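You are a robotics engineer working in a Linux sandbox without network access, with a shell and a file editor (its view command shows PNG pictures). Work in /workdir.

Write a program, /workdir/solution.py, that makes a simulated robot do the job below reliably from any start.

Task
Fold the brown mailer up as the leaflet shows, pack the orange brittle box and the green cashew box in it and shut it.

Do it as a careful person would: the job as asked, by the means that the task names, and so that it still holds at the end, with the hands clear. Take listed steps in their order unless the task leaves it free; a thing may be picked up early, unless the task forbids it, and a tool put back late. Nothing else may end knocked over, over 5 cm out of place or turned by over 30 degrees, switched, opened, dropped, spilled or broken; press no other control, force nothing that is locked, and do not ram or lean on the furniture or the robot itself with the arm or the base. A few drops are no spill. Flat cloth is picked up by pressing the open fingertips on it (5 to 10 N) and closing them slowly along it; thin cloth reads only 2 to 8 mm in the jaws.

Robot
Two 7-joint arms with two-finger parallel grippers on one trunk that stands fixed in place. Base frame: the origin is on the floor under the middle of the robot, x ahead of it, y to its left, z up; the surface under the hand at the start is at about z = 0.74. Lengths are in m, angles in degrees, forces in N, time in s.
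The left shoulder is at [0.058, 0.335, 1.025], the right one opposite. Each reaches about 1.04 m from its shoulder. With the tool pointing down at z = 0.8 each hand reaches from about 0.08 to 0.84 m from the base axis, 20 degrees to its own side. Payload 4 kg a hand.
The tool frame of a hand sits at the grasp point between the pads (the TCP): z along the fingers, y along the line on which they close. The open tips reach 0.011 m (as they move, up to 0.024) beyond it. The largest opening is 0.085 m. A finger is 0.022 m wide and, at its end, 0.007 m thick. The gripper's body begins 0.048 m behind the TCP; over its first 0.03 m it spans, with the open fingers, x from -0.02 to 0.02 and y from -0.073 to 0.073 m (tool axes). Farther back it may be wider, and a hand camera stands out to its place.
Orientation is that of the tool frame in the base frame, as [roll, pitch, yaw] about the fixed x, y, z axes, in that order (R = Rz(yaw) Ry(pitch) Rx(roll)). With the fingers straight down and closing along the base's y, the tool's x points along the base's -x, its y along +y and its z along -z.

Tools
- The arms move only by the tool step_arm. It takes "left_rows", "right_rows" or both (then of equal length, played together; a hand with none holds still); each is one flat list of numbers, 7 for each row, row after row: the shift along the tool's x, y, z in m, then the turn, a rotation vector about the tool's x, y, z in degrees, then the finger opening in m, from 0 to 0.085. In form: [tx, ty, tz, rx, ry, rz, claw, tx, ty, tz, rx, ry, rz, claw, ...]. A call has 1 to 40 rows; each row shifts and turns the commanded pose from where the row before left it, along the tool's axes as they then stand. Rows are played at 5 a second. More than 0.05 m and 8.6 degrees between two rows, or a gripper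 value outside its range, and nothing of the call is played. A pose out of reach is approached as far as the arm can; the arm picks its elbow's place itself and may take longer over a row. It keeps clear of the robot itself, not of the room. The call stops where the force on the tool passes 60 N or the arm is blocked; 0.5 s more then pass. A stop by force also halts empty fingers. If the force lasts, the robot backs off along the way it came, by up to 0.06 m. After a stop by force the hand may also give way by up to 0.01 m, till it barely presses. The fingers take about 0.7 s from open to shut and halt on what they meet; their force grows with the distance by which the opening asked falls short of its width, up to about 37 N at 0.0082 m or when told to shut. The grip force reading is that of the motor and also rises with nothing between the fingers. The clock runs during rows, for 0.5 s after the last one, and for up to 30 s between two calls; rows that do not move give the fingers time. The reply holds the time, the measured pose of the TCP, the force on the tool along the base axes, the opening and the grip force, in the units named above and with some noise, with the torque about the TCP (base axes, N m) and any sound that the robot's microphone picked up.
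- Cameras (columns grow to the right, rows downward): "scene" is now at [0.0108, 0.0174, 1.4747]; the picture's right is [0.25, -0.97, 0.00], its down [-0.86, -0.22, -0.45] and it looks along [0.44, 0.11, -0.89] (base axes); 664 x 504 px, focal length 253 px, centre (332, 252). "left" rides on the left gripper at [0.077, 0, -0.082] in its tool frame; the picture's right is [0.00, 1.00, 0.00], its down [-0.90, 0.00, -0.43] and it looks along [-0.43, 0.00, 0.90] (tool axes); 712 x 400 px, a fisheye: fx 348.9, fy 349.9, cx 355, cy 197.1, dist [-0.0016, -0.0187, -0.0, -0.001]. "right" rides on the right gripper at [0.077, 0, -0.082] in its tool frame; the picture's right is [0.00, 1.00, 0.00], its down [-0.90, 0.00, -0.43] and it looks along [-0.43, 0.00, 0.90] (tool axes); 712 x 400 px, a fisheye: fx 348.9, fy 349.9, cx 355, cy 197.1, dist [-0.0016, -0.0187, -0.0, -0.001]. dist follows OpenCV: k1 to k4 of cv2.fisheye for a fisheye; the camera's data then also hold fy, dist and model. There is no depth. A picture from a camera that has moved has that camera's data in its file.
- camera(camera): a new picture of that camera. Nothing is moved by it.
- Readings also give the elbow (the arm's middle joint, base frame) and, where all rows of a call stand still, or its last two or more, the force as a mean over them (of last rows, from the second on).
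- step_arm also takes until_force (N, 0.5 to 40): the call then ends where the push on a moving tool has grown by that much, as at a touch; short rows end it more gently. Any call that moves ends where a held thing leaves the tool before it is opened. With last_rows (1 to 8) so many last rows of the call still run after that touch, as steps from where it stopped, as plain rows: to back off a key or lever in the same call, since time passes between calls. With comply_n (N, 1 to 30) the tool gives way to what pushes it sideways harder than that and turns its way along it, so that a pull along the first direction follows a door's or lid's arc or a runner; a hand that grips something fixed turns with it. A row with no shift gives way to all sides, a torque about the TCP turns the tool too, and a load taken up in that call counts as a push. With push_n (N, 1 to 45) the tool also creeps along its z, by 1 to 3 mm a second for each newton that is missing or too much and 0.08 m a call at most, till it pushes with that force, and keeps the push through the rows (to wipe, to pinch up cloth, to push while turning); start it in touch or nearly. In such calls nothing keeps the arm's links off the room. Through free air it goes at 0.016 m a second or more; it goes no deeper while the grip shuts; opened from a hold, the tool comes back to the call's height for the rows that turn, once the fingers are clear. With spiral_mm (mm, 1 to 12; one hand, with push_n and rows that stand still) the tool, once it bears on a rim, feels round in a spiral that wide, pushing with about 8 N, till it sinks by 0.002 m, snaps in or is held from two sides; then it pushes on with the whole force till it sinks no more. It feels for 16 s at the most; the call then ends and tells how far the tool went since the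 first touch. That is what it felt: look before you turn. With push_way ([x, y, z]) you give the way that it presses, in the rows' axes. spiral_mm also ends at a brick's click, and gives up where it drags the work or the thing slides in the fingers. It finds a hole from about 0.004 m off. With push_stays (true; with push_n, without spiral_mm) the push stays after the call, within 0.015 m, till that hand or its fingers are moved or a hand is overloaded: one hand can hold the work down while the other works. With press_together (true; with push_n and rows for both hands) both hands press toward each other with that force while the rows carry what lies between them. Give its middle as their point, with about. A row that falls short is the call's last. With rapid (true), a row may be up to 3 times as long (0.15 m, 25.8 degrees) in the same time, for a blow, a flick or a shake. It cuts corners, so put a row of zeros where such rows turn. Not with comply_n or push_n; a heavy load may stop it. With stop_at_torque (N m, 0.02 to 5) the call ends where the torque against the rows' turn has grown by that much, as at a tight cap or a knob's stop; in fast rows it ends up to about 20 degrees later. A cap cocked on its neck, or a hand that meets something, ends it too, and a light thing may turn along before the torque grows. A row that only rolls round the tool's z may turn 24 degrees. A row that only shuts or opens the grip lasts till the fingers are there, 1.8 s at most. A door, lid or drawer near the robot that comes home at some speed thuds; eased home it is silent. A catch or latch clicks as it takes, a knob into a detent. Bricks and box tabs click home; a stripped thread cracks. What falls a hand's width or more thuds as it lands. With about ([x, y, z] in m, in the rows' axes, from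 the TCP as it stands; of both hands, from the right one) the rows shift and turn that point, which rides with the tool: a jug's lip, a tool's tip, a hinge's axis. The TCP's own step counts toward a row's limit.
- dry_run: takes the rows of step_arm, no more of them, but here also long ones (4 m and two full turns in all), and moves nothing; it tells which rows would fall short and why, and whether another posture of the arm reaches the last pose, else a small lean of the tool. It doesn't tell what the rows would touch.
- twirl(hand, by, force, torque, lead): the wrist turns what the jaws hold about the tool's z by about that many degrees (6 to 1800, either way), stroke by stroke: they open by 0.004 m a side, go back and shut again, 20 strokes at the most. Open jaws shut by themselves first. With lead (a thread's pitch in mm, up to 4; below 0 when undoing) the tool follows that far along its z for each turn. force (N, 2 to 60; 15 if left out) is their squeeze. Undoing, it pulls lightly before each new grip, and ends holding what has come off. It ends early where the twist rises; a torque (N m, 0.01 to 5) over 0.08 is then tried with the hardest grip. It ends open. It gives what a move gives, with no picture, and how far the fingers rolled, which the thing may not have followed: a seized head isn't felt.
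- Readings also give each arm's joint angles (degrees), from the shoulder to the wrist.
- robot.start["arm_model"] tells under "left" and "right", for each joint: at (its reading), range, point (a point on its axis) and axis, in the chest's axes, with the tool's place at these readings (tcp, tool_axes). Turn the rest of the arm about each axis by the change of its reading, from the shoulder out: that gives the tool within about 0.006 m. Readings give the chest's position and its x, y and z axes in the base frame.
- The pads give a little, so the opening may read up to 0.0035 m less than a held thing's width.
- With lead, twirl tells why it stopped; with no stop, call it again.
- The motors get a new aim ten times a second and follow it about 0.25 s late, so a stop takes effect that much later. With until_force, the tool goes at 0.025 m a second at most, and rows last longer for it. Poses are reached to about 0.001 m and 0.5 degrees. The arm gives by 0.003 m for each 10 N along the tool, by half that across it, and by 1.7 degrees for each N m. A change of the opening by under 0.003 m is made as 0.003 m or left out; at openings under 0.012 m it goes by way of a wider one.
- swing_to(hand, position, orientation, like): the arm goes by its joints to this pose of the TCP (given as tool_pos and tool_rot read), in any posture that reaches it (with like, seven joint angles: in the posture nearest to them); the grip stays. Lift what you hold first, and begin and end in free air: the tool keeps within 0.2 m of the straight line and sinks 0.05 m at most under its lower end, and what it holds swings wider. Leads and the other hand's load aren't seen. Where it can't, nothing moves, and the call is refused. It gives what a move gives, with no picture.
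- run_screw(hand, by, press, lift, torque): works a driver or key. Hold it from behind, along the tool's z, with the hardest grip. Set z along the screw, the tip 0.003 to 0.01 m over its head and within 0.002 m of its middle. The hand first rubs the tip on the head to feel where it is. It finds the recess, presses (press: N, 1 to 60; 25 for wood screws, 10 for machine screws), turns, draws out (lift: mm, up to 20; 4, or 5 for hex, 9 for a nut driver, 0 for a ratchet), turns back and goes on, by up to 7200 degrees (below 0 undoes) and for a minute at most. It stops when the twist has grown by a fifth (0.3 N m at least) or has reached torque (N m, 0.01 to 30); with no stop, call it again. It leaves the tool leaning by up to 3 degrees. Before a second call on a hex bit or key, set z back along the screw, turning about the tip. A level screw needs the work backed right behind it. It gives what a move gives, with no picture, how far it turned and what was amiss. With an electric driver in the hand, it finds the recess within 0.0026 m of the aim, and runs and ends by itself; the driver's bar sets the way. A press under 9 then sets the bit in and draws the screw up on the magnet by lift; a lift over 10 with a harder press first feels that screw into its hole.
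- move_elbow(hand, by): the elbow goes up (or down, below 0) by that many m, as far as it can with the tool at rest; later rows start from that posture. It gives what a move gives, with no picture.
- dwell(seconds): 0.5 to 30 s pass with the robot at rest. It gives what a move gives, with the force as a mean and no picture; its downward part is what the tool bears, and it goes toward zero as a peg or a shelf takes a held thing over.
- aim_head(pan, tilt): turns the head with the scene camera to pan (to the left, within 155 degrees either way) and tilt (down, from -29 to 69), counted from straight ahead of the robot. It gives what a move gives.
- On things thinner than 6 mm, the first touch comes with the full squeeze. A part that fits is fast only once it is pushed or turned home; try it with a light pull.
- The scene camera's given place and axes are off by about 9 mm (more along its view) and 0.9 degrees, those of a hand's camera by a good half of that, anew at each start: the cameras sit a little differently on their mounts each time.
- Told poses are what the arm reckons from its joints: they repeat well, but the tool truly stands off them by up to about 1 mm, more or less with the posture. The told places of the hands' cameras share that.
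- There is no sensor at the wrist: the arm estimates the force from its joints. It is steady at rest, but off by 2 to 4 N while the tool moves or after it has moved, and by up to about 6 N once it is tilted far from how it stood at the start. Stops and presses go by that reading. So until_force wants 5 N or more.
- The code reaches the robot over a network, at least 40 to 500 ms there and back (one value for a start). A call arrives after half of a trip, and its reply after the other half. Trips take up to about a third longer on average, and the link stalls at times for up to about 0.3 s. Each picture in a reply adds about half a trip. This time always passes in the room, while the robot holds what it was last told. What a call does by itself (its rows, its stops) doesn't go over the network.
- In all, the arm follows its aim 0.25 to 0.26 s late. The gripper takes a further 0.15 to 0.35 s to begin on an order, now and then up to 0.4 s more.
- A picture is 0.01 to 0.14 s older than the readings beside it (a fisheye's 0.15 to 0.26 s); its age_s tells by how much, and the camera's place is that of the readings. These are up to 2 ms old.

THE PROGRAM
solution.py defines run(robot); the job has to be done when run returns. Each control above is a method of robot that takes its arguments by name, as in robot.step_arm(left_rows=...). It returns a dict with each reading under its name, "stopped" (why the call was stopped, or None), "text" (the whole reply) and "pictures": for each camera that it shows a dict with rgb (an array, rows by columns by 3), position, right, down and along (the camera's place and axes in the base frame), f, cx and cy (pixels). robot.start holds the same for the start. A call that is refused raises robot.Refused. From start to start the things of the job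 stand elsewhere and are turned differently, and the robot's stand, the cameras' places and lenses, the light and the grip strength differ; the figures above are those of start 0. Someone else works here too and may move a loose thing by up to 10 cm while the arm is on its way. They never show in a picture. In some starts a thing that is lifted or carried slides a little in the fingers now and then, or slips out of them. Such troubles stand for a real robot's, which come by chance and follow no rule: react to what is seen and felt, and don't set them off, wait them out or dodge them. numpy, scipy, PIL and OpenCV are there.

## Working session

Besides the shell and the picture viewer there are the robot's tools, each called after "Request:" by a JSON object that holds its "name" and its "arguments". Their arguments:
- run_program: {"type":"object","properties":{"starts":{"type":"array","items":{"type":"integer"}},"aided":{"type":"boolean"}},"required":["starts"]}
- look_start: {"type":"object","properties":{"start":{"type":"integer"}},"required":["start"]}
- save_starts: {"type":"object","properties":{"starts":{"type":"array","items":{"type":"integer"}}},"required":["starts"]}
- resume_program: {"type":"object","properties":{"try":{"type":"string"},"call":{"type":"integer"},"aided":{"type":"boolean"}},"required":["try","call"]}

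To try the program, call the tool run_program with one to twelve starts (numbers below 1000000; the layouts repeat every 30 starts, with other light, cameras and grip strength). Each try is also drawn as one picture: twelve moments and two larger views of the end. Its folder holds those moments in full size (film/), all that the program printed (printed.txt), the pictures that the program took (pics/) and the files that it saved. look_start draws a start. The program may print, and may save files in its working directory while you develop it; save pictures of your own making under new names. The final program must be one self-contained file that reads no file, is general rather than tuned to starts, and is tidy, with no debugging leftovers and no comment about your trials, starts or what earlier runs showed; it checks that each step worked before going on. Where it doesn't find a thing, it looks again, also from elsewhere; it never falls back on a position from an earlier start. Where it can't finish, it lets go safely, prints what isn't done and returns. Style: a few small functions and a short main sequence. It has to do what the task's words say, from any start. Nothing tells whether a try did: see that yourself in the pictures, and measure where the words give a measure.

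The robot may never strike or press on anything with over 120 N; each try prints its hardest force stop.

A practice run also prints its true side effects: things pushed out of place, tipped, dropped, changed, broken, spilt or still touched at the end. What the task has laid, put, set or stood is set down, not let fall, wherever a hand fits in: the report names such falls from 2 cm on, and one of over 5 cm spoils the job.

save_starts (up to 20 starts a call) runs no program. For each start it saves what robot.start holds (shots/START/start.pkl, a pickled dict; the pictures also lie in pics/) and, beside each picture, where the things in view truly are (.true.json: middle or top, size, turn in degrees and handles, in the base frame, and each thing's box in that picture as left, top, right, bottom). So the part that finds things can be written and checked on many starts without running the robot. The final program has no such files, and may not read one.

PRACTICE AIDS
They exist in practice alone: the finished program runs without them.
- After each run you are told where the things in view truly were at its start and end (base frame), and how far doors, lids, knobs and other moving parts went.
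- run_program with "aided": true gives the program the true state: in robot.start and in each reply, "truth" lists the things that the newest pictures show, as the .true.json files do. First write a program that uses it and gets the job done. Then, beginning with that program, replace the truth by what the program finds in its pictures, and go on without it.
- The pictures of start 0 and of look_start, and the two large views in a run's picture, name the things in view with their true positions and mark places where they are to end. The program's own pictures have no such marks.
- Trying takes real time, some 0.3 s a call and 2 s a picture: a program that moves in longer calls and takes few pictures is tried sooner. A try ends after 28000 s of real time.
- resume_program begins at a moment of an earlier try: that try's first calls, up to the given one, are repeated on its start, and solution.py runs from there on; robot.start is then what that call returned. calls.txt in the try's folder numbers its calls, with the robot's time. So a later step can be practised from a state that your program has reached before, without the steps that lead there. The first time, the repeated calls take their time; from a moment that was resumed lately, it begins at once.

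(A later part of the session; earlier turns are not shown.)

Request:
{"name": "run_program", "arguments": {"starts": [263,241,246,255,268,245,240,242,243,247,248,266]}}

```text
start 263: the program ran to its end; ended at 794 s after 329 calls; force stops 0; side effects: none; picture: runs/097_start263/film.png
truly, at the start (base frame, m): brown mailer middle [0.422, -0.135, 0.741], turned 162.0 degrees; orange brittle box middle [0.416, 0.128, 0.749], turned -28.0 degrees; brown mailer inside top [0.421, -0.139, 0.743], turned 162.0 degrees; green cashew box middle [0.499, 0.299, 0.75], turned -126.0 degrees; leaflet middle [0.684, 0.27, 0.873], turned -90.0 degrees; brown mailer back wall middle [0.393, -0.223, 0.741], turned to -0.0 degrees (shut 90.0, open 0.0); brown mailer front wall middle [0.451, -0.047, 0.741], turned to 0.0 degrees (shut 90.0, open 0.0); brown mailer left outer wall middle [0.55, -0.177, 0.741], turned to 0.0 degrees (shut 90.0, open 0.0); brown mailer left back ear middle [0.515, -0.262, 0.741], turned to 0.0 degrees (shut 90.0, open 0.0); brown mailer right outer wall middle [0.294, -0.093, 0.741], turned to -0.0 degrees (shut 90.0, open 0.0); brown mailer left wall top middle [0.584, -0.188, 0.741], turned to 0.0 degrees (shut 90.0, open 0.0); brown mailer left front ear middle [0.572, -0.087, 0.741], turned to -0.0 degrees (shut 90.0, open 0.0); brown mailer right back ear middle [0.273, -0.182, 0.741], turned to 0.0 degrees (shut 90.0, open 0.0); brown mailer lid middle [0.365, -0.31, 0.741], turned to -0.0 degrees (shut 90.0, open 0.0); brown mailer right front ear middle [0.33, -0.008, 0.741], turned to -0.0 degrees (shut 90.0, open 0.0); brown mailer right wall top middle [0.261, -0.082, 0.741], turned to 0.0 degrees (shut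 90.0, open 0.0)
truly, at the end (base frame, m): brown mailer left wall top middle [0.438, -0.12, 0.805], turned to 89.1 degrees (shut 90.0, open 0.0); brown mailer right wall top middle [0.43, -0.32, 0.804], turned to 91.0 degrees (shut 90.0, open 0.0); brown mailer left outer wall middle [0.439, -0.116, 0.773], turned to 89.6 degrees (shut 90.0, open 0.0); brown mailer left lid wing middle [0.438, -0.128, 0.779], turned to 91.3 degrees (shut 90.0, open 0.0); brown mailer right outer wall middle [0.43, -0.323, 0.773], turned to 89.6 degrees (shut 90.0, open 0.0); brown mailer left inner wall middle [0.438, -0.124, 0.774], turned to 90.3 degrees (shut 90.0, open 0.0); brown mailer right lid wing middle [0.431, -0.311, 0.779], turned to 91.0 degrees (shut 90.0, open 0.0); brown mailer right inner wall middle [0.43, -0.316, 0.773], turned to 88.4 degrees (shut 90.0, open 0.0); brown mailer lid middle [0.435, -0.22, 0.802], turned to 91.0 degrees (shut 90.0, open 0.0); brown mailer front wall middle [0.372, -0.217, 0.773], turned to 89.2 degrees (shut 90.0, open 0.0); brown mailer tuck flap middle [0.375, -0.217, 0.772], turned to 88.6 degrees (shut 90.0, open 0.0); brown mailer back wall middle [0.495, -0.222, 0.773], turned to 91.2 degrees (shut 90.0, open 0.0); leaflet middle [0.684, 0.27, 0.873], turned -90.0 degrees
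truly, parts that move: brown mailer back wall turns from 90 (shut) to 0 (open) degrees: -0 at the start, -0.1 to 138.5 on the way, 91.2 at the end; brown mailer front wall turns from 90 (shut) to 0 (open) degrees: 0 at the start, 0 to 135.8 on the way, 89.2 at the end; brown mailer left outer wall turns from 90 (shut) to 0 (open) degrees: 0 at the start, -0.1 to 90.5 on the way, 89.6 at the end; brown mailer left back ear turns from 90 (shut) to 0 (open) degrees: 0 at the start, -6 to 146.4 on the way, 89.6 at the end; brown mailer right outer wall turns from 90 (shut) to 0 (open) degrees: -0 at the start, -3.9 to 90.4 on the way, 89.6 at the end; brown mailer left wall top turns from 90 (shut) to 0 (open) degrees: 0 at the start, 0 to 90.8 on the way, 89.1 at the end; brown mailer left front ear turns from 90 (shut) to 0 (open) degrees: -0 at the start, -2.8 to 149.2 on the way, 89.5 at the end; brown mailer right back ear turns from 90 (shut) to 0 (open) degrees: 0 at the start, -6.6 to 145.5 on the way, 89.6 at the end
The mailer is folded, packed and shut.

start 241: the program ran to its end; ended at 736 s after 297 calls; force stops 0; side effects: none; picture: runs/097_start241/film.png
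truly, at the start (base frame, m): brown mailer middle [0.354, -0.075, 0.741], turned -89.0 degrees; orange brittle box middle [0.498, 0.169, 0.749], turned -169.0 degrees; brown mailer inside top [0.358, -0.075, 0.743], turned -89.0 degrees; green cashew box middle [0.456, 0.252, 0.75], turned -166.0 degrees; leaflet middle [0.684, 0.27, 0.873], turned -90.0 degrees; brown mailer lid middle [0.539, -0.071, 0.741], turned to -0.0 degrees (shut 90.0, open 0.0); brown mailer right lid wing middle [0.542, -0.187, 0.741], turned to 0.0 degrees (shut 90.0, open 0.0); brown mailer back wall middle [0.447, -0.073, 0.741], turned to -0.0 degrees (shut 90.0, open 0.0); brown mailer tuck flap middle [0.626, -0.069, 0.741], turned to -0.0 degrees (shut 90.0, open 0.0); brown mailer right back ear middle [0.449, -0.201, 0.741], turned to 0.0 degrees (shut 90.0, open 0.0); brown mailer left lid wing middle [0.537, 0.044, 0.741], turned to 0.0 degrees (shut 90.0, open 0.0); brown mailer left back ear middle [0.443, 0.054, 0.741], turned to 0.0 degrees (shut 90.0, open 0.0); brown mailer right outer wall middle [0.357, -0.21, 0.741], turned to 0.0 degrees (shut 90.0, open 0.0); brown mailer right wall top middle [0.358, -0.245, 0.741], turned to 0.0 degrees (shut 90.0, open 0.0); brown mailer right inner wall middle [0.359, -0.279, 0.741], turned to 0.0 degrees (shut 90.0, open 0.0); brown mailer left outer wall middle [0.351, 0.06, 0.741], turned to 0.0 degrees (shut 90.0, open 0.0)
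truly, at the end (base frame, m): brown mailer left wall top middle [0.437, -0.126, 0.804], turned to 92.9 degrees (shut 90.0, open 0.0); brown mailer right wall top middle [0.443, -0.326, 0.804], turned to 90.6 degrees (shut 90.0, open 0.0); brown mailer left outer wall middle [0.437, -0.122, 0.773], turned to 89.6 degrees (shut 90.0, open 0.0); brown mailer right outer wall middle [0.443, -0.329, 0.773], turned to 89.6 degrees (shut 90.0, open 0.0); brown mailer left lid wing middle [0.437, -0.135, 0.779], turned to 92.1 degrees (shut 90.0, open 0.0); brown mailer right lid wing middle [0.443, -0.317, 0.779], turned to 91.1 degrees (shut 90.0, open 0.0); brown mailer left inner wall middle [0.437, -0.13, 0.773], turned to 86.5 degrees (shut 90.0, open 0.0); brown mailer right inner wall middle [0.443, -0.322, 0.773], turned to 88.7 degrees (shut 90.0, open 0.0); brown mailer lid middle [0.44, -0.226, 0.802], turned to 91.0 degrees (shut 90.0, open 0.0); brown mailer front wall middle [0.378, -0.228, 0.773], turned to 89.2 degrees (shut 90.0, open 0.0); brown mailer tuck flap middle [0.381, -0.228, 0.772], turned to 88.6 degrees (shut 90.0, open 0.0); brown mailer back wall middle [0.501, -0.224, 0.773], turned to 91.2 degrees (shut 90.0, open 0.0); leaflet middle [0.684, 0.27, 0.873], turned -90.0 degrees
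truly, parts that move: brown mailer lid turns from 90 (shut) to 0 (open) degrees: -0 at the start, -3 to 91 on the way, 91 at the end; brown mailer right lid wing turns from 90 (shut) to 0 (open) degrees: 0 at the start, 0 to 153.8 on the way, 91.1 at the end; brown mailer back wall turns from 90 (shut) to 0 (open) degrees: -0 at the start, -0 to 139.4 on the way, 91.2 at the end; brown mailer tuck flap turns from 90 (shut) to 0 (open) degrees: -0 at the start, -0 to 129.6 on the way, 88.6 at the end; brown mailer right back ear turns from 90 (shut) to 0 (open) degrees: 0 at the start, -8.5 to 147.6 on the way, 89.6 at the end; brown mailer left lid wing turns from 90 (shut) to 0 (open) degrees: 0 at the start, -1.7 to 156.2 on the way, 92.1 at the end; brown mailer left back ear turns from 90 (shut) to 0 (open) degrees: 0 at the start, -7.1 to 145.5 on the way, 89.6 at the end; brown mailer right outer wall turns from 90 (shut) to 0 (open) degrees: 0 at the start, -4 to 90.5 on the way, 89.6 at the end
The mailer is folded, packed and shut.

start 246: the program ran to its end; ended at 811 s after 339 calls; force stops 0; side effects: none; picture: runs/097_start246/film.png
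truly, at the start (base frame, m): brown mailer middle [0.503, -0.119, 0.741], turned 114.0 degrees; orange brittle box middle [0.326, 0.246, 0.749], turned 53.0 degrees; brown mailer inside top [0.499, -0.121, 0.743], turned 114.0 degrees; green cashew box middle [0.496, 0.222, 0.75], turned 85.0 degrees; leaflet middle [0.684, 0.27, 0.873], turned -90.0 degrees; brown mailer left back ear middle [0.471, -0.273, 0.741], turned to 0.0 degrees (shut 90.0, open 0.0); brown mailer left outer wall middle [0.558, -0.242, 0.741], turned to 0.0 degrees (shut 90.0, open 0.0); brown mailer right front ear middle [0.534, 0.035, 0.741], turned to -0.0 degrees (shut 90.0, open 0.0); brown mailer left wall top middle [0.572, -0.274, 0.741], turned to 0.0 degrees (shut 90.0, open 0.0); brown mailer back wall middle [0.417, -0.157, 0.741], turned to -0.0 degrees (shut 90.0, open 0.0); brown mailer right inner wall middle [0.419, 0.067, 0.741], turned to 0.0 degrees (shut 90.0, open 0.0); brown mailer left inner wall middle [0.586, -0.305, 0.741], turned to 0.0 degrees (shut 90.0, open 0.0); brown mailer left lid wing middle [0.38, -0.3, 0.741], turned to 0.0 degrees (shut 90.0, open 0.0); brown mailer right wall top middle [0.433, 0.036, 0.741], turned to 0.0 degrees (shut 90.0, open 0.0); brown mailer left front ear middle [0.638, -0.198, 0.741], turned to -0.0 degrees (shut 90.0, open 0.0); brown mailer lid middle [0.334, -0.194, 0.741], turned to -0.0 degrees (shut 90.0, open 0.0)
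truly, at the end (base frame, m): brown mailer left wall top middle [0.433, -0.124, 0.804], turned to 93.0 degrees (shut 90.0, open 0.0); brown mailer right wall top middle [0.437, -0.325, 0.804], turned to 90.7 degrees (shut 90.0, open 0.0); brown mailer left outer wall middle [0.433, -0.121, 0.773], turned to 89.6 degrees (shut 90.0, open 0.0); brown mailer right outer wall middle [0.437, -0.328, 0.773], turned to 89.6 degrees (shut 90.0, open 0.0); brown mailer left lid wing middle [0.433, -0.133, 0.779], turned to 91.0 degrees (shut 90.0, open 0.0); brown mailer right lid wing middle [0.438, -0.316, 0.779], turned to 91.6 degrees (shut 90.0, open 0.0); brown mailer right inner wall middle [0.437, -0.321, 0.773], turned to 88.6 degrees (shut 90.0, open 0.0); brown mailer left inner wall middle [0.433, -0.128, 0.773], turned to 86.3 degrees (shut 90.0, open 0.0); brown mailer lid middle [0.436, -0.225, 0.802], turned to 91.1 degrees (shut 90.0, open 0.0); brown mailer front wall middle [0.373, -0.226, 0.773], turned to 89.3 degrees (shut 90.0, open 0.0); brown mailer tuck flap middle [0.376, -0.226, 0.772], turned to 88.5 degrees (shut 90.0, open 0.0); brown mailer back wall middle [0.496, -0.223, 0.773], turned to 91.1 degrees (shut 90.0, open 0.0); leaflet middle [0.684, 0.27, 0.873], turned -90.0 degrees
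truly, parts that move: brown mailer left back ear turns from 90 (shut) to 0 (open) degrees: 0 at the start, -5.4 to 147 on the way, 89.6 at the end; brown mailer left outer wall turns from 90 (shut) to 0 (open) degrees: 0 at the start, -0.1 to 90.4 on the way, 89.6 at the end; brown mailer right front ear turns from 90 (shut) to 0 (open) degrees: -0 at the start, -4.4 to 149.4 on the way, 89.6 at the end; brown mailer left wall top turns from 90 (shut) to 0 (open) degrees: 0 at the start, -0.1 to 97.9 on the way, 93 at the end; brown mailer back wall turns from 90 (shut) to 0 (open) degrees: -0 at the start, -0.1 to 138.2 on the way, 91.1 at the end; brown mailer right inner wall turns from 90 (shut) to 0 (open) degrees: 0 at the start, 0 to 119.3 on the way, 88.6 at the end; brown mailer left inner wall turns from 90 (shut) to 0 (open) degrees: 0 at the start, 0 to 109.6 on the way, 86.3 at the end; brown mailer left lid wing turns from 90 (shut) to 0 (open) degrees: 0 at the start, -1.6 to 153.6 on the way, 91 at the end
The mailer is folded, packed and shut.

start 255: the program ran to its end; ended at 818 s after 304 calls; force stops 1, the hardest at 60 N; side effects: none; picture: runs/097_start255/film.png
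truly, at the start (base frame, m): brown mailer middle [0.459, -0.171, 0.741], turned -81.0 degrees; orange brittle box middle [0.357, 0.13, 0.749], turned -4.0 degrees; brown mailer inside top [0.463, -0.171, 0.743], turned -81.0 degrees; green cashew box middle [0.447, 0.323, 0.75], turned 160.0 degrees; leaflet middle [0.656, 0.264, 0.873], turned -85.0 degrees; brown mailer right outer wall middle [0.481, -0.305, 0.741], turned to 0.0 degrees (shut 90.0, open 0.0); brown mailer right wall top middle [0.487, -0.339, 0.741], turned to 0.0 degrees (shut 90.0, open 0.0); brown mailer right back ear middle [0.571, -0.282, 0.741], turned to 0.0 degrees (shut 90.0, open 0.0); brown mailer right front ear middle [0.39, -0.312, 0.741], turned to -0.0 degrees (shut 90.0, open 0.0); brown mailer right inner wall middle [0.493, -0.373, 0.741], turned to 0.0 degrees (shut 90.0, open 0.0); brown mailer back wall middle [0.551, -0.156, 0.741], turned to -0.0 degrees (shut 90.0, open 0.0); brown mailer front wall middle [0.368, -0.187, 0.741], turned to 0.0 degrees (shut 90.0, open 0.0); brown mailer left inner wall middle [0.426, 0.03, 0.741], turned to 0.0 degrees (shut 90.0, open 0.0); brown mailer right lid wing middle [0.661, -0.255, 0.741], turned to 0.0 degrees (shut 90.0, open 0.0); brown mailer lid middle [0.641, -0.141, 0.741], turned to -0.0 degrees (shut 90.0, open 0.0); brown mailer left wall top middle [0.431, -0.004, 0.741], turned to 0.0 degrees (shut 90.0, open 0.0)
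truly, at the end (base frame, m): brown mailer right wall top middle [0.432, -0.325, 0.804], turned to 90.8 degrees (shut 90.0, open 0.0); brown mailer left wall top middle [0.438, -0.124, 0.805], turned to 88.4 degrees (shut 90.0, open 0.0); brown mailer right outer wall middle [0.432, -0.328, 0.773], turned to 89.6 degrees (shut 90.0, open 0.0); brown mailer left outer wall middle [0.438, -0.121, 0.773], turned to 89.6 degrees (shut 90.0, open 0.0); brown mailer left lid wing middle [0.438, -0.133, 0.779], turned to 90.9 degrees (shut 90.0, open 0.0); brown mailer right lid wing middle [0.432, -0.316, 0.779], turned to 92.0 degrees (shut 90.0, open 0.0); brown mailer left inner wall middle [0.438, -0.128, 0.774], turned to 90.9 degrees (shut 90.0, open 0.0); brown mailer right inner wall middle [0.432, -0.321, 0.773], turned to 88.5 degrees (shut 90.0, open 0.0); brown mailer lid middle [0.435, -0.224, 0.802], turned to 91.1 degrees (shut 90.0, open 0.0); brown mailer front wall middle [0.373, -0.223, 0.773], turned to 89.3 degrees (shut 90.0, open 0.0); brown mailer tuck flap middle [0.376, -0.223, 0.772], turned to 88.5 degrees (shut 90.0, open 0.0); brown mailer back wall middle [0.496, -0.226, 0.773], turned to 91.1 degrees (shut 90.0, open 0.0); leaflet middle [0.656, 0.264, 0.873], turned -85.0 degrees
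truly, parts that move: brown mailer right outer wall turns from 90 (shut) to 0 (open) degrees: 0 at the start, -3.8 to 90.5 on the way, 89.6 at the end; brown mailer right wall top turns from 90 (shut) to 0 (open) degrees: 0 at the start, 0 to 94 on the way, 90.8 at the end; brown mailer right back ear turns from 90 (shut) to 0 (open) degrees: 0 at the start, -6.9 to 147.9 on the way, 89.5 at the end; brown mailer right front ear turns from 90 (shut) to 0 (open) degrees: -0 at the start, -0.8 to 149.3 on the way, 89.6 at the end; brown mailer right inner wall turns from 90 (shut) to 0 (open) degrees: 0 at the start, 0 to 112.3 on the way, 88.5 at the end; brown mailer back wall turns from 90 (shut) to 0 (open) degrees: -0 at the start, -0 to 138.8 on the way, 91.1 at the end; brown mailer front wall turns from 90 (shut) to 0 (open) degrees: 0 at the start, 0 to 132.9 on the way, 89.3 at the end; brown mailer left inner wall turns from 90 (shut) to 0 (open) degrees: 0 at the start, 0 to 109.2 on the way, 90.9 at the end
The mailer is folded, packed and shut.

start 268: the program ran to its end; ended at 782 s after 301 calls; force stops 0; side effects: none; picture: runs/097_start268/film.png
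truly, at the start (base frame, m): brown mailer middle [0.34, -0.126, 0.741], turned -106.0 degrees; orange brittle box middle [0.352, 0.246, 0.749], turned -84.0 degrees; brown mailer inside top [0.344, -0.127, 0.743], turned -106.0 degrees; green cashew box middle [0.453, 0.195, 0.75], turned 153.0 degrees; leaflet middle [0.679, 0.276, 0.873], turned -91.0 degrees; brown mailer left inner wall middle [0.396, 0.071, 0.741], turned to 0.0 degrees (shut 90.0, open 0.0); brown mailer back wall middle [0.43, -0.151, 0.741], turned to -0.0 degrees (shut 90.0, open 0.0); brown mailer left wall top middle [0.386, 0.038, 0.741], turned to 0.0 degrees (shut 90.0, open 0.0); brown mailer lid middle [0.518, -0.176, 0.741], turned to -0.0 degrees (shut 90.0, open 0.0); brown mailer left back ear middle [0.463, -0.028, 0.741], turned to 0.0 degrees (shut 90.0, open 0.0); brown mailer left outer wall middle [0.377, 0.004, 0.741], turned to 0.0 degrees (shut 90.0, open 0.0); brown mailer left lid wing middle [0.55, -0.065, 0.741], turned to 0.0 degrees (shut 90.0, open 0.0); brown mailer right back ear middle [0.394, -0.273, 0.741], turned to 0.0 degrees (shut 90.0, open 0.0); brown mailer right lid wing middle [0.487, -0.287, 0.741], turned to 0.0 degrees (shut 90.0, open 0.0); brown mailer tuck flap middle [0.602, -0.2, 0.741], turned to -0.0 degrees (shut 90.0, open 0.0); brown mailer right outer wall middle [0.303, -0.256, 0.741], turned to 0.0 degrees (shut 90.0, open 0.0)
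truly, at the end (base frame, m): brown mailer left wall top middle [0.435, -0.123, 0.805], turned to 86.6 degrees (shut 90.0, open 0.0); brown mailer right wall top middle [0.428, -0.323, 0.804], turned to 90.7 degrees (shut 90.0, open 0.0); brown mailer left outer wall middle [0.435, -0.12, 0.773], turned to 89.6 degrees (shut 90.0, open 0.0); brown mailer right outer wall middle [0.428, -0.327, 0.773], turned to 89.6 degrees (shut 90.0, open 0.0); brown mailer left lid wing middle [0.435, -0.132, 0.779], turned to 91.4 degrees (shut 90.0, open 0.0); brown mailer left inner wall middle [0.435, -0.127, 0.774], turned to 92.8 degrees (shut 90.0, open 0.0); brown mailer right lid wing middle [0.429, -0.314, 0.779], turned to 92.3 degrees (shut 90.0, open 0.0); brown mailer right inner wall middle [0.428, -0.319, 0.773], turned to 88.6 degrees (shut 90.0, open 0.0); brown mailer lid middle [0.432, -0.223, 0.802], turned to 91.1 degrees (shut 90.0, open 0.0); brown mailer front wall middle [0.369, -0.221, 0.773], turned to 89.3 degrees (shut 90.0, open 0.0); brown mailer tuck flap middle [0.372, -0.221, 0.772], turned to 88.5 degrees (shut 90.0, open 0.0); brown mailer back wall middle [0.492, -0.225, 0.773], turned to 91.1 degrees (shut 90.0, open 0.0); leaflet middle [0.679, 0.276, 0.873], turned -91.0 degrees
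truly, parts that move: brown mailer left inner wall turns from 90 (shut) to 0 (open) degrees: 0 at the start, 0 to 137.3 on the way, 92.8 at the end; brown mailer back wall turns from 90 (shut) to 0 (open) degrees: -0 at the start, -0 to 138.5 on the way, 91.1 at the end; brown mailer left wall top turns from 90 (shut) to 0 (open) degrees: 0 at the start, 0 to 88.4 on the way, 86.6 at the end; brown mailer lid turns from 90 (shut) to 0 (open) degrees: -0 at the start, -3.4 to 91.1 on the way, 91.1 at the end; brown mailer left back ear turns from 90 (shut) to 0 (open) degrees: 0 at the start, -6 to 149.7 on the way, 89.6 at the end; brown mailer left outer wall turns from 90 (shut) to 0 (open) degrees: 0 at the start, -0.1 to 90.5 on the way, 89.6 at the end; brown mailer left lid wing turns from 90 (shut) to 0 (open) degrees: 0 at the start, -0.9 to 154 on the way, 91.4 at the end; brown mailer right back ear turns from 90 (shut) to 0 (open) degrees: 0 at the start, -6.6 to 147.1 on the way, 89.6 at the end
The mailer is folded, packed and shut.

start 245: the program ran to its end; ended at 723 s after 297 calls; force stops 0; side effects: none; picture: runs/097_start245/film.png
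truly, at the start (base frame, m): brown mailer middle [0.332, -0.128, 0.741], turned -102.0 degrees; orange brittle box middle [0.33, 0.2, 0.749], turned 47.0 degrees; brown mailer inside top [0.336, -0.129, 0.743], turned -102.0 degrees; green cashew box middle [0.487, 0.209, 0.75], turned -6.0 degrees; leaflet middle [0.684, 0.27, 0.873], turned -90.0 degrees; brown mailer right lid wing middle [0.489, -0.279, 0.741], turned to 0.0 degrees (shut 90.0, open 0.0); brown mailer lid middle [0.512, -0.166, 0.741], turned to -0.0 degrees (shut 90.0, open 0.0); brown mailer right back ear middle [0.395, -0.272, 0.741], turned to 0.0 degrees (shut 90.0, open 0.0); brown mailer back wall middle [0.423, -0.147, 0.741], turned to -0.0 degrees (shut 90.0, open 0.0); brown mailer tuck flap middle [0.598, -0.185, 0.741], turned to -0.0 degrees (shut 90.0, open 0.0); brown mailer right outer wall middle [0.304, -0.26, 0.741], turned to 0.0 degrees (shut 90.0, open 0.0); brown mailer right wall top middle [0.296, -0.294, 0.741], turned to 0.0 degrees (shut 90.0, open 0.0); brown mailer left lid wing middle [0.537, -0.054, 0.741], turned to 0.0 degrees (shut 90.0, open 0.0); brown mailer right inner wall middle [0.289, -0.328, 0.741], turned to 0.0 degrees (shut 90.0, open 0.0); brown mailer left back ear middle [0.448, -0.022, 0.741], turned to 0.0 degrees (shut 90.0, open 0.0); brown mailer left inner wall middle [0.374, 0.072, 0.741], turned to 0.0 degrees (shut 90.0, open 0.0)
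truly, at the end (base frame, m): brown mailer right wall top middle [0.44, -0.328, 0.804], turned to 90.6 degrees (shut 90.0, open 0.0); brown mailer left wall top middle [0.441, -0.127, 0.804], turned to 92.6 degrees (shut 90.0, open 0.0); brown mailer right outer wall middle [0.44, -0.331, 0.773], turned to 89.6 degrees (shut 90.0, open 0.0); brown mailer left outer wall middle [0.441, -0.124, 0.773], turned to 89.6 degrees (shut 90.0, open 0.0); brown mailer right lid wing middle [0.44, -0.319, 0.779], turned to 90.8 degrees (shut 90.0, open 0.0); brown mailer right inner wall middle [0.44, -0.324, 0.773], turned to 88.7 degrees (shut 90.0, open 0.0); brown mailer left lid wing middle [0.441, -0.136, 0.779], turned to 90.8 degrees (shut 90.0, open 0.0); brown mailer left inner wall middle [0.441, -0.131, 0.773], turned to 86.7 degrees (shut 90.0, open 0.0); brown mailer lid middle [0.441, -0.228, 0.802], turned to 91.0 degrees (shut 90.0, open 0.0); brown mailer front wall middle [0.379, -0.227, 0.773], turned to 89.2 degrees (shut 90.0, open 0.0); brown mailer tuck flap middle [0.382, -0.227, 0.772], turned to 88.6 degrees (shut 90.0, open 0.0); brown mailer back wall middle [0.501, -0.228, 0.773], turned to 91.2 degrees (shut 90.0, open 0.0); leaflet middle [0.684, 0.27, 0.873], turned -90.0 degrees
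truly, parts that move: brown mailer right lid wing turns from 90 (shut) to 0 (open) degrees: 0 at the start, 0 to 153.8 on the way, 90.8 at the end; brown mailer lid turns from 90 (shut) to 0 (open) degrees: -0 at the start, -3.6 to 91 on the way, 91 at the end; brown mailer right back ear turns from 90 (shut) to 0 (open) degrees: 0 at the start, -6.1 to 147.2 on the way, 89.6 at the end; brown mailer back wall turns from 90 (shut) to 0 (open) degrees: -0 at the start, -0 to 138.3 on the way, 91.2 at the end; brown mailer tuck flap turns from 90 (shut) to 0 (open) degrees: -0 at the start, -0 to 127.8 on the way, 88.6 at the end; brown mailer right outer wall turns from 90 (shut) to 0 (open) degrees: 0 at the start, -3.6 to 90.5 on the way, 89.6 at the end; brown mailer right wall top turns from 90 (shut) to 0 (open) degrees: 0 at the start, 0 to 94 on the way, 90.6 at the end; brown mailer left lid wing turns from 90 (shut) to 0 (open) degrees: 0 at the start, -0.7 to 155.1 on the way, 90.8 at the end
The mailer is folded, packed and shut.

start 240: the program ran to its end; ended at 755 s after 296 calls; force stops 1, the hardest at 60 N; side effects: none; picture: runs/097_start240/film.png
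truly, at the start (base frame, m): brown mailer middle [0.364, -0.152, 0.741], turned -96.0 degrees; orange brittle box middle [0.382, 0.297, 0.749], turned -34.0 degrees; brown mailer inside top [0.368, -0.152, 0.743], turned -96.0 degrees; green cashew box middle [0.429, 0.153, 0.75], turned -27.0 degrees; leaflet middle [0.674, 0.261, 0.873], turned -92.0 degrees; brown mailer lid middle [0.547, -0.17, 0.741], turned to -0.0 degrees (shut 90.0, open 0.0); brown mailer back wall middle [0.456, -0.161, 0.741], turned to -0.0 degrees (shut 90.0, open 0.0); brown mailer left lid wing middle [0.56, -0.056, 0.741], turned to 0.0 degrees (shut 90.0, open 0.0); brown mailer tuck flap middle [0.634, -0.179, 0.741], turned to -0.0 degrees (shut 90.0, open 0.0); brown mailer right lid wing middle [0.536, -0.285, 0.741], turned to 0.0 degrees (shut 90.0, open 0.0); brown mailer left back ear middle [0.468, -0.034, 0.741], turned to 0.0 degrees (shut 90.0, open 0.0); brown mailer right back ear middle [0.442, -0.288, 0.741], turned to 0.0 degrees (shut 90.0, open 0.0); brown mailer left inner wall middle [0.384, 0.051, 0.741], turned to 0.0 degrees (shut 90.0, open 0.0); brown mailer left wall top middle [0.381, 0.017, 0.741], turned to 0.0 degrees (shut 90.0, open 0.0); brown mailer left outer wall middle [0.377, -0.017, 0.741], turned to 0.0 degrees (shut 90.0, open 0.0); brown mailer right outer wall middle [0.35, -0.286, 0.741], turned to 0.0 degrees (shut 90.0, open 0.0)
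truly, at the end (base frame, m): brown mailer left wall top middle [0.445, -0.125, 0.804], turned to 93.1 degrees (shut 90.0, open 0.0); brown mailer right wall top middle [0.448, -0.325, 0.804], turned to 90.8 degrees (shut 90.0, open 0.0); brown mailer left outer wall middle [0.445, -0.121, 0.773], turned to 89.6 degrees (shut 90.0, open 0.0); brown mailer right outer wall middle [0.448, -0.328, 0.773], turned to 89.6 degrees (shut 90.0, open 0.0); brown mailer right lid wing middle [0.448, -0.317, 0.779], turned to 89.7 degrees (shut 90.0, open 0.0); brown mailer left lid wing middle [0.445, -0.133, 0.779], turned to 90.6 degrees (shut 90.0, open 0.0); brown mailer right inner wall middle [0.447, -0.321, 0.773], turned to 88.5 degrees (shut 90.0, open 0.0); brown mailer left inner wall middle [0.445, -0.129, 0.773], turned to 86.2 degrees (shut 90.0, open 0.0); brown mailer lid middle [0.446, -0.225, 0.802], turned to 91.0 degrees (shut 90.0, open 0.0); brown mailer front wall middle [0.384, -0.226, 0.773], turned to 89.2 degrees (shut 90.0, open 0.0); brown mailer tuck flap middle [0.387, -0.226, 0.772], turned to 88.6 degrees (shut 90.0, open 0.0); brown mailer back wall middle [0.507, -0.224, 0.773], turned to 91.2 degrees (shut 90.0, open 0.0); leaflet middle [0.674, 0.261, 0.873], turned -92.0 degrees
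truly, parts that move: brown mailer lid turns from 90 (shut) to 0 (open) degrees: -0 at the start, -10 to 91 on the way, 91 at the end; brown mailer back wall turns from 90 (shut) to 0 (open) degrees: -0 at the start, -0 to 139.1 on the way, 91.2 at the end; brown mailer left lid wing turns from 90 (shut) to 0 (open) degrees: 0 at the start, -1.5 to 152.2 on the way, 90.6 at the end; brown mailer tuck flap turns from 90 (shut) to 0 (open) degrees: -0 at the start, -0 to 129.7 on the way, 88.6 at the end; brown mailer right lid wing turns from 90 (shut) to 0 (open) degrees: 0 at the start, -1.5 to 154.4 on the way, 89.7 at the end; brown mailer left back ear turns from 90 (shut) to 0 (open) degrees: 0 at the start, -6.8 to 148.8 on the way, 89.6 at the end; brown mailer right back ear turns from 90 (shut) to 0 (open) degrees: 0 at the start, -7.8 to 146.9 on the way, 89.6 at the end; brown mailer left inner wall turns from 90 (shut) to 0 (open) degrees: 0 at the start, 0 to 106.7 on the way, 86.2 at the end
The mailer is folded, packed and shut.

start 242: the program ran to its end; ended at 727 s after 302 calls; force stops 1, the hardest at 60 N; side effects: none; picture: runs/097_start242/film.png
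truly, at the start (base frame, m): brown mailer middle [0.482, -0.13, 0.741], turned -85.0 degrees; orange brittle box middle [0.53, 0.176, 0.749], turned -7.0 degrees; brown mailer inside top [0.486, -0.13, 0.743], turned -85.0 degrees; green cashew box middle [0.421, 0.306, 0.75], turned -1.0 degrees; brown mailer right outer wall middle [0.494, -0.264, 0.741], turned to 0.0 degrees (shut 90.0, open 0.0); brown mailer right back ear middle [0.585, -0.248, 0.741], turned to 0.0 degrees (shut 90.0, open 0.0); brown mailer right wall top middle [0.497, -0.299, 0.741], turned to 0.0 degrees (shut 90.0, open 0.0); brown mailer right inner wall middle [0.5, -0.333, 0.741], turned to 0.0 degrees (shut 90.0, open 0.0); brown mailer back wall middle [0.574, -0.121, 0.741], turned to -0.0 degrees (shut 90.0, open 0.0); leaflet middle [0.728, 0.278, 0.873], turned -92.0 degrees; brown mailer right front ear middle [0.402, -0.265, 0.741], turned to -0.0 degrees (shut 90.0, open 0.0); brown mailer right lid wing middle [0.677, -0.228, 0.741], turned to 0.0 degrees (shut 90.0, open 0.0); brown mailer left inner wall middle [0.463, 0.073, 0.741], turned to 0.0 degrees (shut 90.0, open 0.0); brown mailer front wall middle [0.389, -0.139, 0.741], turned to 0.0 degrees (shut 90.0, open 0.0); brown mailer lid middle [0.665, -0.113, 0.741], turned to -0.0 degrees (shut 90.0, open 0.0); brown mailer left wall top middle [0.466, 0.039, 0.741], turned to 0.0 degrees (shut 90.0, open 0.0)
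truly, at the end (base frame, m): brown mailer left wall top middle [0.431, -0.121, 0.804], turned to 92.6 degrees (shut 90.0, open 0.0); brown mailer right wall top middle [0.425, -0.322, 0.804], turned to 91.1 degrees (shut 90.0, open 0.0); brown mailer left outer wall middle [0.431, -0.118, 0.773], turned to 89.6 degrees (shut 90.0, open 0.0); brown mailer left lid wing middle [0.431, -0.13, 0.779], turned to 91.5 degrees (shut 90.0, open 0.0); brown mailer right outer wall middle [0.425, -0.325, 0.773], turned to 89.6 degrees (shut 90.0, open 0.0); brown mailer left inner wall middle [0.431, -0.125, 0.773], turned to 86.7 degrees (shut 90.0, open 0.0); brown mailer right lid wing middle [0.426, -0.313, 0.779], turned to 92.0 degrees (shut 90.0, open 0.0); brown mailer right inner wall middle [0.426, -0.318, 0.773], turned to 88.3 degrees (shut 90.0, open 0.0); brown mailer lid middle [0.428, -0.222, 0.802], turned to 91.0 degrees (shut 90.0, open 0.0); brown mailer front wall middle [0.366, -0.22, 0.773], turned to 89.2 degrees (shut 90.0, open 0.0); brown mailer tuck flap middle [0.369, -0.22, 0.772], turned to 88.6 degrees (shut 90.0, open 0.0); brown mailer back wall middle [0.489, -0.223, 0.773], turned to 91.2 degrees (shut 90.0, open 0.0)
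truly, parts that move: brown mailer right outer wall turns from 90 (shut) to 0 (open) degrees: 0 at the start, -4.2 to 90.4 on the way, 89.6 at the end; brown mailer right back ear turns from 90 (shut) to 0 (open) degrees: 0 at the start, -2.2 to 146.2 on the way, 89.6 at the end; brown mailer right wall top turns from 90 (shut) to 0 (open) degrees: 0 at the start, -0.2 to 93.9 on the way, 91.1 at the end; brown mailer right inner wall turns from 90 (shut) to 0 (open) degrees: 0 at the start, 0 to 111.1 on the way, 88.3 at the end; brown mailer back wall turns from 90 (shut) to 0 (open) degrees: -0 at the start, -0 to 136.2 on the way, 91.2 at the end; brown mailer right front ear turns from 90 (shut) to 0 (open) degrees: -0 at the start, -3.8 to 150.8 on the way, 89.6 at the end; brown mailer right lid wing turns from 90 (shut) to 0 (open) degrees: 0 at the start, 0 to 156.1 on the way, 92 at the end; brown mailer left inner wall turns from 90 (shut) to 0 (open) degrees: 0 at the start, 0 to 104.4 on the way, 86.7 at the end
The mailer is folded, packed and shut.

start 243: the program ran to its end; ended at 797 s after 298 calls; force stops 0; side effects: none; picture: runs/097_start243/film.png
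truly, at the start (base frame, m): brown mailer middle [0.408, -0.102, 0.741], turned -94.0 degrees; orange brittle box middle [0.435, 0.285, 0.749], turned 44.0 degrees; brown mailer inside top [0.412, -0.103, 0.743], turned -94.0 degrees; green cashew box middle [0.529, 0.123, 0.75], turned 69.0 degrees; leaflet middle [0.684, 0.27, 0.873], turned -90.0 degrees; brown mailer right back ear middle [0.491, -0.236, 0.741], turned to 0.0 degrees (shut 90.0, open 0.0); brown mailer right lid wing middle [0.585, -0.23, 0.741], turned to 0.0 degrees (shut 90.0, open 0.0); brown mailer right outer wall middle [0.399, -0.237, 0.741], turned to 0.0 degrees (shut 90.0, open 0.0); brown mailer back wall middle [0.501, -0.109, 0.741], turned to -0.0 degrees (shut 90.0, open 0.0); brown mailer left inner wall middle [0.422, 0.101, 0.741], turned to 0.0 degrees (shut 90.0, open 0.0); brown mailer right wall top middle [0.396, -0.272, 0.741], turned to 0.0 degrees (shut 90.0, open 0.0); brown mailer lid middle [0.592, -0.115, 0.741], turned to -0.0 degrees (shut 90.0, open 0.0); brown mailer right inner wall middle [0.394, -0.306, 0.741], turned to 0.0 degrees (shut 90.0, open 0.0); brown mailer left wall top middle [0.42, 0.067, 0.741], turned to 0.0 degrees (shut 90.0, open 0.0); brown mailer right front ear middle [0.308, -0.223, 0.741], turned to -0.0 degrees (shut 90.0, open 0.0); brown mailer left back ear middle [0.508, 0.018, 0.741], turned to 0.0 degrees (shut 90.0, open 0.0)
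truly, at the end (base frame, m): brown mailer left wall top middle [0.44, -0.125, 0.805], turned to 89.9 degrees (shut 90.0, open 0.0); brown mailer right wall top middle [0.438, -0.326, 0.804], turned to 90.8 degrees (shut 90.0, open 0.0); brown mailer left outer wall middle [0.44, -0.122, 0.773], turned to 89.6 degrees (shut 90.0, open 0.0); brown mailer right outer wall middle [0.438, -0.329, 0.773], turned to 89.6 degrees (shut 90.0, open 0.0); brown mailer left lid wing middle [0.44, -0.134, 0.779], turned to 90.9 degrees (shut 90.0, open 0.0); brown mailer right lid wing middle [0.438, -0.317, 0.779], turned to 91.8 degrees (shut 90.0, open 0.0); brown mailer left inner wall middle [0.44, -0.129, 0.774], turned to 89.4 degrees (shut 90.0, open 0.0); brown mailer right inner wall middle [0.438, -0.322, 0.773], turned to 88.6 degrees (shut 90.0, open 0.0); brown mailer lid middle [0.439, -0.225, 0.802], turned to 91.1 degrees (shut 90.0, open 0.0); brown mailer front wall middle [0.377, -0.225, 0.773], turned to 89.3 degrees (shut 90.0, open 0.0); brown mailer tuck flap middle [0.38, -0.225, 0.772], turned to 88.5 degrees (shut 90.0, open 0.0); brown mailer back wall middle [0.5, -0.226, 0.773], turned to 91.1 degrees (shut 90.0, open 0.0); leaflet middle [0.684, 0.27, 0.873], turned -90.0 degrees
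truly, parts that move: brown mailer right back ear turns from 90 (shut) to 0 (open) degrees: 0 at the start, -6.8 to 146.5 on the way, 89.6 at the end; brown mailer right lid wing turns from 90 (shut) to 0 (open) degrees: 0 at the start, -1.5 to 154.9 on the way, 91.8 at the end; brown mailer right outer wall turns from 90 (shut) to 0 (open) degrees: 0 at the start, -3.6 to 90.5 on the way, 89.6 at the end; brown mailer back wall turns from 90 (shut) to 0 (open) degrees: -0 at the start, -0 to 138.6 on the way, 91.1 at the end; brown mailer left inner wall turns from 90 (shut) to 0 (open) degrees: 0 at the start, -0.1 to 134.6 on the way, 89.4 at the end; brown mailer right wall top turns from 90 (shut) to 0 (open) degrees: 0 at the start, -0.2 to 94.2 on the way, 90.8 at the end; brown mailer lid turns from 90 (shut) to 0 (open) degrees: -0 at the start, -9.6 to 91.1 on the way, 91.1 at the end; brown mailer right inner wall turns from 90 (shut) to 0 (open) degrees: 0 at the start, 0 to 132.9 on the way, 88.6 at the end
The mailer is folded, packed and shut.

start 247: the program ran to its end; ended at 817 s after 307 calls; force stops 1, the hardest at 60 N; side effects: none; picture: runs/097_start247/film.png
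truly, at the start (base frame, m): brown mailer middle [0.353, -0.098, 0.741], turned -113.0 degrees; orange brittle box middle [0.509, 0.12, 0.749], turned -47.0 degrees; brown mailer inside top [0.356, -0.1, 0.743], turned -113.0 degrees; green cashew box middle [0.44, 0.295, 0.75], turned 10.0 degrees; brown mailer lid middle [0.523, -0.169, 0.741], turned to -0.0 degrees (shut 90.0, open 0.0); brown mailer right lid wing middle [0.48, -0.276, 0.741], turned to 0.0 degrees (shut 90.0, open 0.0); leaflet middle [0.684, 0.27, 0.873], turned -90.0 degrees; brown mailer back wall middle [0.439, -0.134, 0.741], turned to -0.0 degrees (shut 90.0, open 0.0); brown mailer tuck flap middle [0.604, -0.203, 0.741], turned to -0.0 degrees (shut 90.0, open 0.0); brown mailer right back ear middle [0.389, -0.251, 0.741], turned to 0.0 degrees (shut 90.0, open 0.0); brown mailer left lid wing middle [0.568, -0.063, 0.741], turned to 0.0 degrees (shut 90.0, open 0.0); brown mailer left inner wall middle [0.431, 0.09, 0.741], turned to 0.0 degrees (shut 90.0, open 0.0); brown mailer left back ear middle [0.486, -0.016, 0.741], turned to 0.0 degrees (shut 90.0, open 0.0); brown mailer left wall top middle [0.418, 0.059, 0.741], turned to 0.0 degrees (shut 90.0, open 0.0); brown mailer right outer wall middle [0.301, -0.223, 0.741], turned to 0.0 degrees (shut 90.0, open 0.0); brown mailer right wall top middle [0.288, -0.255, 0.741], turned to 0.0 degrees (shut 90.0, open 0.0)
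truly, at the end (base frame, m): brown mailer right wall top middle [0.436, -0.326, 0.804], turned to 90.5 degrees (shut 90.0, open 0.0); brown mailer left wall top middle [0.439, -0.126, 0.804], turned to 90.6 degrees (shut 90.0, open 0.0); brown mailer right outer wall middle [0.436, -0.329, 0.773], turned to 89.6 degrees (shut 90.0, open 0.0); brown mailer left outer wall middle [0.439, -0.122, 0.773], turned to 89.6 degrees (shut 90.0, open 0.0); brown mailer right lid wing middle [0.436, -0.317, 0.779], turned to 92.5 degrees (shut 90.0, open 0.0); brown mailer left lid wing middle [0.439, -0.134, 0.779], turned to 91.0 degrees (shut 90.0, open 0.0); brown mailer right inner wall middle [0.436, -0.322, 0.773], turned to 88.9 degrees (shut 90.0, open 0.0); brown mailer left inner wall middle [0.439, -0.129, 0.773], turned to 88.7 degrees (shut 90.0, open 0.0); brown mailer lid middle [0.437, -0.226, 0.802], turned to 90.8 degrees (shut 90.0, open 0.0); brown mailer front wall middle [0.375, -0.225, 0.773], turned to 89.2 degrees (shut 90.0, open 0.0); brown mailer tuck flap middle [0.378, -0.225, 0.772], turned to 88.8 degrees (shut 90.0, open 0.0); brown mailer back wall middle [0.498, -0.227, 0.773], turned to 91.2 degrees (shut 90.0, open 0.0); leaflet middle [0.684, 0.27, 0.873], turned -90.0 degrees
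truly, parts that move: brown mailer lid turns from 90 (shut) to 0 (open) degrees: -0 at the start, -9.6 to 90.8 on the way, 90.8 at the end; brown mailer right lid wing turns from 90 (shut) to 0 (open) degrees: 0 at the start, -1.3 to 156.2 on the way, 92.5 at the end; brown mailer back wall turns from 90 (shut) to 0 (open) degrees: -0 at the start, -0 to 138.9 on the way, 91.2 at the end; brown mailer tuck flap turns from 90 (shut) to 0 (open) degrees: -0 at the start, -0 to 130.4 on the way, 88.8 at the end; brown mailer right back ear turns from 90 (shut) to 0 (open) degrees: 0 at the start, -7.2 to 147.3 on the way, 89.6 at the end; brown mailer left lid wing turns from 90 (shut) to 0 (open) degrees: 0 at the start, -1 to 153.4 on the way, 91 at the end; brown mailer left inner wall turns from 90 (shut) to 0 (open) degrees: 0 at the start, 0 to 134.3 on the way, 88.7 at the end; brown mailer left back ear turns from 90 (shut) to 0 (open) degrees: 0 at the start, -6.7 to 148.1 on the way, 89.6 at the end
The mailer is folded, packed and shut.

start 248: the program ran to its end; ended at 760 s after 311 calls; force stops 0; side effects: none; picture: runs/097_start248/film.png
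truly, at the start (base frame, m): brown mailer middle [0.422, -0.005, 0.741], turned -102.0 degrees; orange brittle box middle [0.392, 0.426, 0.749], turned 37.0 degrees; brown mailer inside top [0.426, -0.006, 0.743], turned -102.0 degrees; green cashew box middle [0.452, 0.295, 0.75], turned 138.0 degrees; leaflet middle [0.707, 0.359, 0.873], turned -87.0 degrees; brown mailer front wall middle [0.331, 0.014, 0.741], turned to 0.0 degrees (shut 90.0, open 0.0); brown mailer right front ear middle [0.306, -0.111, 0.741], turned to -0.0 degrees (shut 90.0, open 0.0); brown mailer right outer wall middle [0.394, -0.137, 0.741], turned to 0.0 degrees (shut 90.0, open 0.0); brown mailer back wall middle [0.513, -0.024, 0.741], turned to -0.0 degrees (shut 90.0, open 0.0); brown mailer left inner wall middle [0.463, 0.195, 0.741], turned to 0.0 degrees (shut 90.0, open 0.0); brown mailer left front ear middle [0.358, 0.138, 0.741], turned to -0.0 degrees (shut 90.0, open 0.0); brown mailer right wall top middle [0.387, -0.172, 0.741], turned to 0.0 degrees (shut 90.0, open 0.0); brown mailer left outer wall middle [0.449, 0.127, 0.741], turned to 0.0 degrees (shut 90.0, open 0.0); brown mailer right back ear middle [0.485, -0.149, 0.741], turned to 0.0 degrees (shut 90.0, open 0.0); brown mailer left wall top middle [0.456, 0.161, 0.741], turned to 0.0 degrees (shut 90.0, open 0.0); brown mailer right inner wall middle [0.38, -0.205, 0.741], turned to 0.0 degrees (shut 90.0, open 0.0)
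truly, at the end (base frame, m): brown mailer left wall top middle [0.438, -0.122, 0.805], turned to 89.9 degrees (shut 90.0, open 0.0); brown mailer right wall top middle [0.433, -0.322, 0.805], turned to 79.5 degrees (shut 90.0, open 0.0); brown mailer left outer wall middle [0.438, -0.118, 0.773], turned to 89.6 degrees (shut 90.0, open 0.0); brown mailer right outer wall middle [0.433, -0.325, 0.773], turned to 89.7 degrees (shut 90.0, open 0.0); brown mailer left lid wing middle [0.438, -0.13, 0.779], turned to 91.0 degrees (shut 90.0, open 0.0); brown mailer left inner wall middle [0.438, -0.125, 0.774], turned to 89.4 degrees (shut 90.0, open 0.0); brown mailer right lid wing middle [0.433, -0.313, 0.779], turned to 91.6 degrees (shut 90.0, open 0.0); brown mailer right inner wall middle [0.433, -0.318, 0.775], turned to 99.7 degrees (shut 90.0, open 0.0); brown mailer lid middle [0.436, -0.222, 0.802], turned to 91.0 degrees (shut 90.0, open 0.0); brown mailer front wall middle [0.374, -0.22, 0.773], turned to 89.2 degrees (shut 90.0, open 0.0); brown mailer tuck flap middle [0.377, -0.22, 0.772], turned to 88.6 degrees (shut 90.0, open 0.0); brown mailer back wall middle [0.496, -0.223, 0.773], turned to 91.2 degrees (shut 90.0, open 0.0)
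truly, parts that move: brown mailer front wall turns from 90 (shut) to 0 (open) degrees: 0 at the start, 0 to 136.8 on the way, 89.2 at the end; brown mailer right front ear turns from 90 (shut) to 0 (open) degrees: -0 at the start, -4.4 to 149.8 on the way, 89.5 at the end; brown mailer right outer wall turns from 90 (shut) to 0 (open) degrees: 0 at the start, -3.6 to 90.5 on the way, 89.7 at the end; brown mailer back wall turns from 90 (shut) to 0 (open) degrees: -0 at the start, -0 to 138.8 on the way, 91.2 at the end; brown mailer left inner wall turns from 90 (shut) to 0 (open) degrees: 0 at the start, -0.1 to 106.5 on the way, 89.4 at the end; brown mailer left front ear turns from 90 (shut) to 0 (open) degrees: -0 at the start, -4.4 to 150.2 on the way, 89.5 at the end; brown mailer right wall top turns from 90 (shut) to 0 (open) degrees: 0 at the start, -0.1 to 81.9 on the way, 79.5 at the end; brown mailer left outer wall turns from 90 (shut) to 0 (open) degrees: 0 at the start, 0 to 90.4 on the way, 89.6 at the end
The mailer is folded, packed and shut.

start 266: the program ran to its end; ended at 868 s after 306 calls; force stops 0; side effects: none; picture: runs/097_start266/film.png
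truly, at the start (base frame, m): brown mailer middle [0.496, -0.098, 0.741], turned -97.0 degrees; orange brittle box middle [0.403, 0.232, 0.749], turned -147.0 degrees; brown mailer inside top [0.5, -0.098, 0.743], turned -97.0 degrees; green cashew box middle [0.328, 0.079, 0.75], turned 74.0 degrees; brown mailer left inner wall middle [0.522, 0.105, 0.741], turned to 0.0 degrees (shut 90.0, open 0.0); brown mailer left wall top middle [0.518, 0.071, 0.741], turned to 0.0 degrees (shut 90.0, open 0.0); leaflet middle [0.725, 0.272, 0.873], turned -90.0 degrees; brown mailer left outer wall middle [0.513, 0.036, 0.741], turned to 0.0 degrees (shut 90.0, open 0.0); brown mailer right outer wall middle [0.479, -0.231, 0.741], turned to 0.0 degrees (shut 90.0, open 0.0); brown mailer right wall top middle [0.474, -0.266, 0.741], turned to 0.0 degrees (shut 90.0, open 0.0); brown mailer right back ear middle [0.571, -0.236, 0.741], turned to 0.0 degrees (shut 90.0, open 0.0); brown mailer left front ear middle [0.421, 0.041, 0.741], turned to -0.0 degrees (shut 90.0, open 0.0); brown mailer right inner wall middle [0.47, -0.3, 0.741], turned to 0.0 degrees (shut 90.0, open 0.0); brown mailer left back ear middle [0.603, 0.017, 0.741], turned to 0.0 degrees (shut 90.0, open 0.0); brown mailer right front ear middle [0.389, -0.212, 0.741], turned to -0.0 degrees (shut 90.0, open 0.0); brown mailer back wall middle [0.588, -0.11, 0.741], turned to -0.0 degrees (shut 90.0, open 0.0)
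truly, at the end (base frame, m): brown mailer right wall top middle [0.443, -0.331, 0.804], turned to 90.6 degrees (shut 90.0, open 0.0); brown mailer left wall top middle [0.44, -0.13, 0.804], turned to 91.5 degrees (shut 90.0, open 0.0); brown mailer right outer wall middle [0.443, -0.334, 0.773], turned to 89.6 degrees (shut 90.0, open 0.0); brown mailer right lid wing middle [0.442, -0.322, 0.779], turned to 91.6 degrees (shut 90.0, open 0.0); brown mailer right inner wall middle [0.442, -0.327, 0.773], turned to 88.7 degrees (shut 90.0, open 0.0); brown mailer left outer wall middle [0.44, -0.127, 0.773], turned to 89.6 degrees (shut 90.0, open 0.0); brown mailer left lid wing middle [0.44, -0.139, 0.779], turned to 90.9 degrees (shut 90.0, open 0.0); brown mailer left inner wall middle [0.44, -0.134, 0.773], turned to 87.9 degrees (shut 90.0, open 0.0); brown mailer lid middle [0.442, -0.231, 0.803], turned to 90.6 degrees (shut 90.0, open 0.0); brown mailer tuck flap middle [0.382, -0.231, 0.773], turned to 89.0 degrees (shut 90.0, open 0.0); brown mailer front wall middle [0.379, -0.231, 0.773], turned to 89.3 degrees (shut 90.0, open 0.0); brown mailer back wall middle [0.502, -0.23, 0.773], turned to 91.1 degrees (shut 90.0, open 0.0); leaflet middle [0.725, 0.272, 0.873], turned -90.0 degrees
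truly, parts that move: brown mailer left inner wall turns from 90 (shut) to 0 (open) degrees: 0 at the start, -0.1 to 109.4 on the way, 87.9 at the end; brown mailer left wall top turns from 90 (shut) to 0 (open) degrees: 0 at the start, 0 to 98 on the way, 91.5 at the end; brown mailer left outer wall turns from 90 (shut) to 0 (open) degrees: 0 at the start, 0 to 90.4 on the way, 89.6 at the end; brown mailer right outer wall turns from 90 (shut) to 0 (open) degrees: 0 at the start, -3.7 to 90.5 on the way, 89.6 at the end; brown mailer right wall top turns from 90 (shut) to 0 (open) degrees: 0 at the start, -0.1 to 94 on the way, 90.6 at the end; brown mailer right back ear turns from 90 (shut) to 0 (open) degrees: 0 at the start, -5.8 to 146.4 on the way, 89.6 at the end; brown mailer left front ear turns from 90 (shut) to 0 (open) degrees: -0 at the start, -4.7 to 147.8 on the way, 89.5 at the end; brown mailer right inner wall turns from 90 (shut) to 0 (open) degrees: 0 at the start, 0 to 130.8 on the way, 88.7 at the end
The mailer is folded, packed and shut.
```

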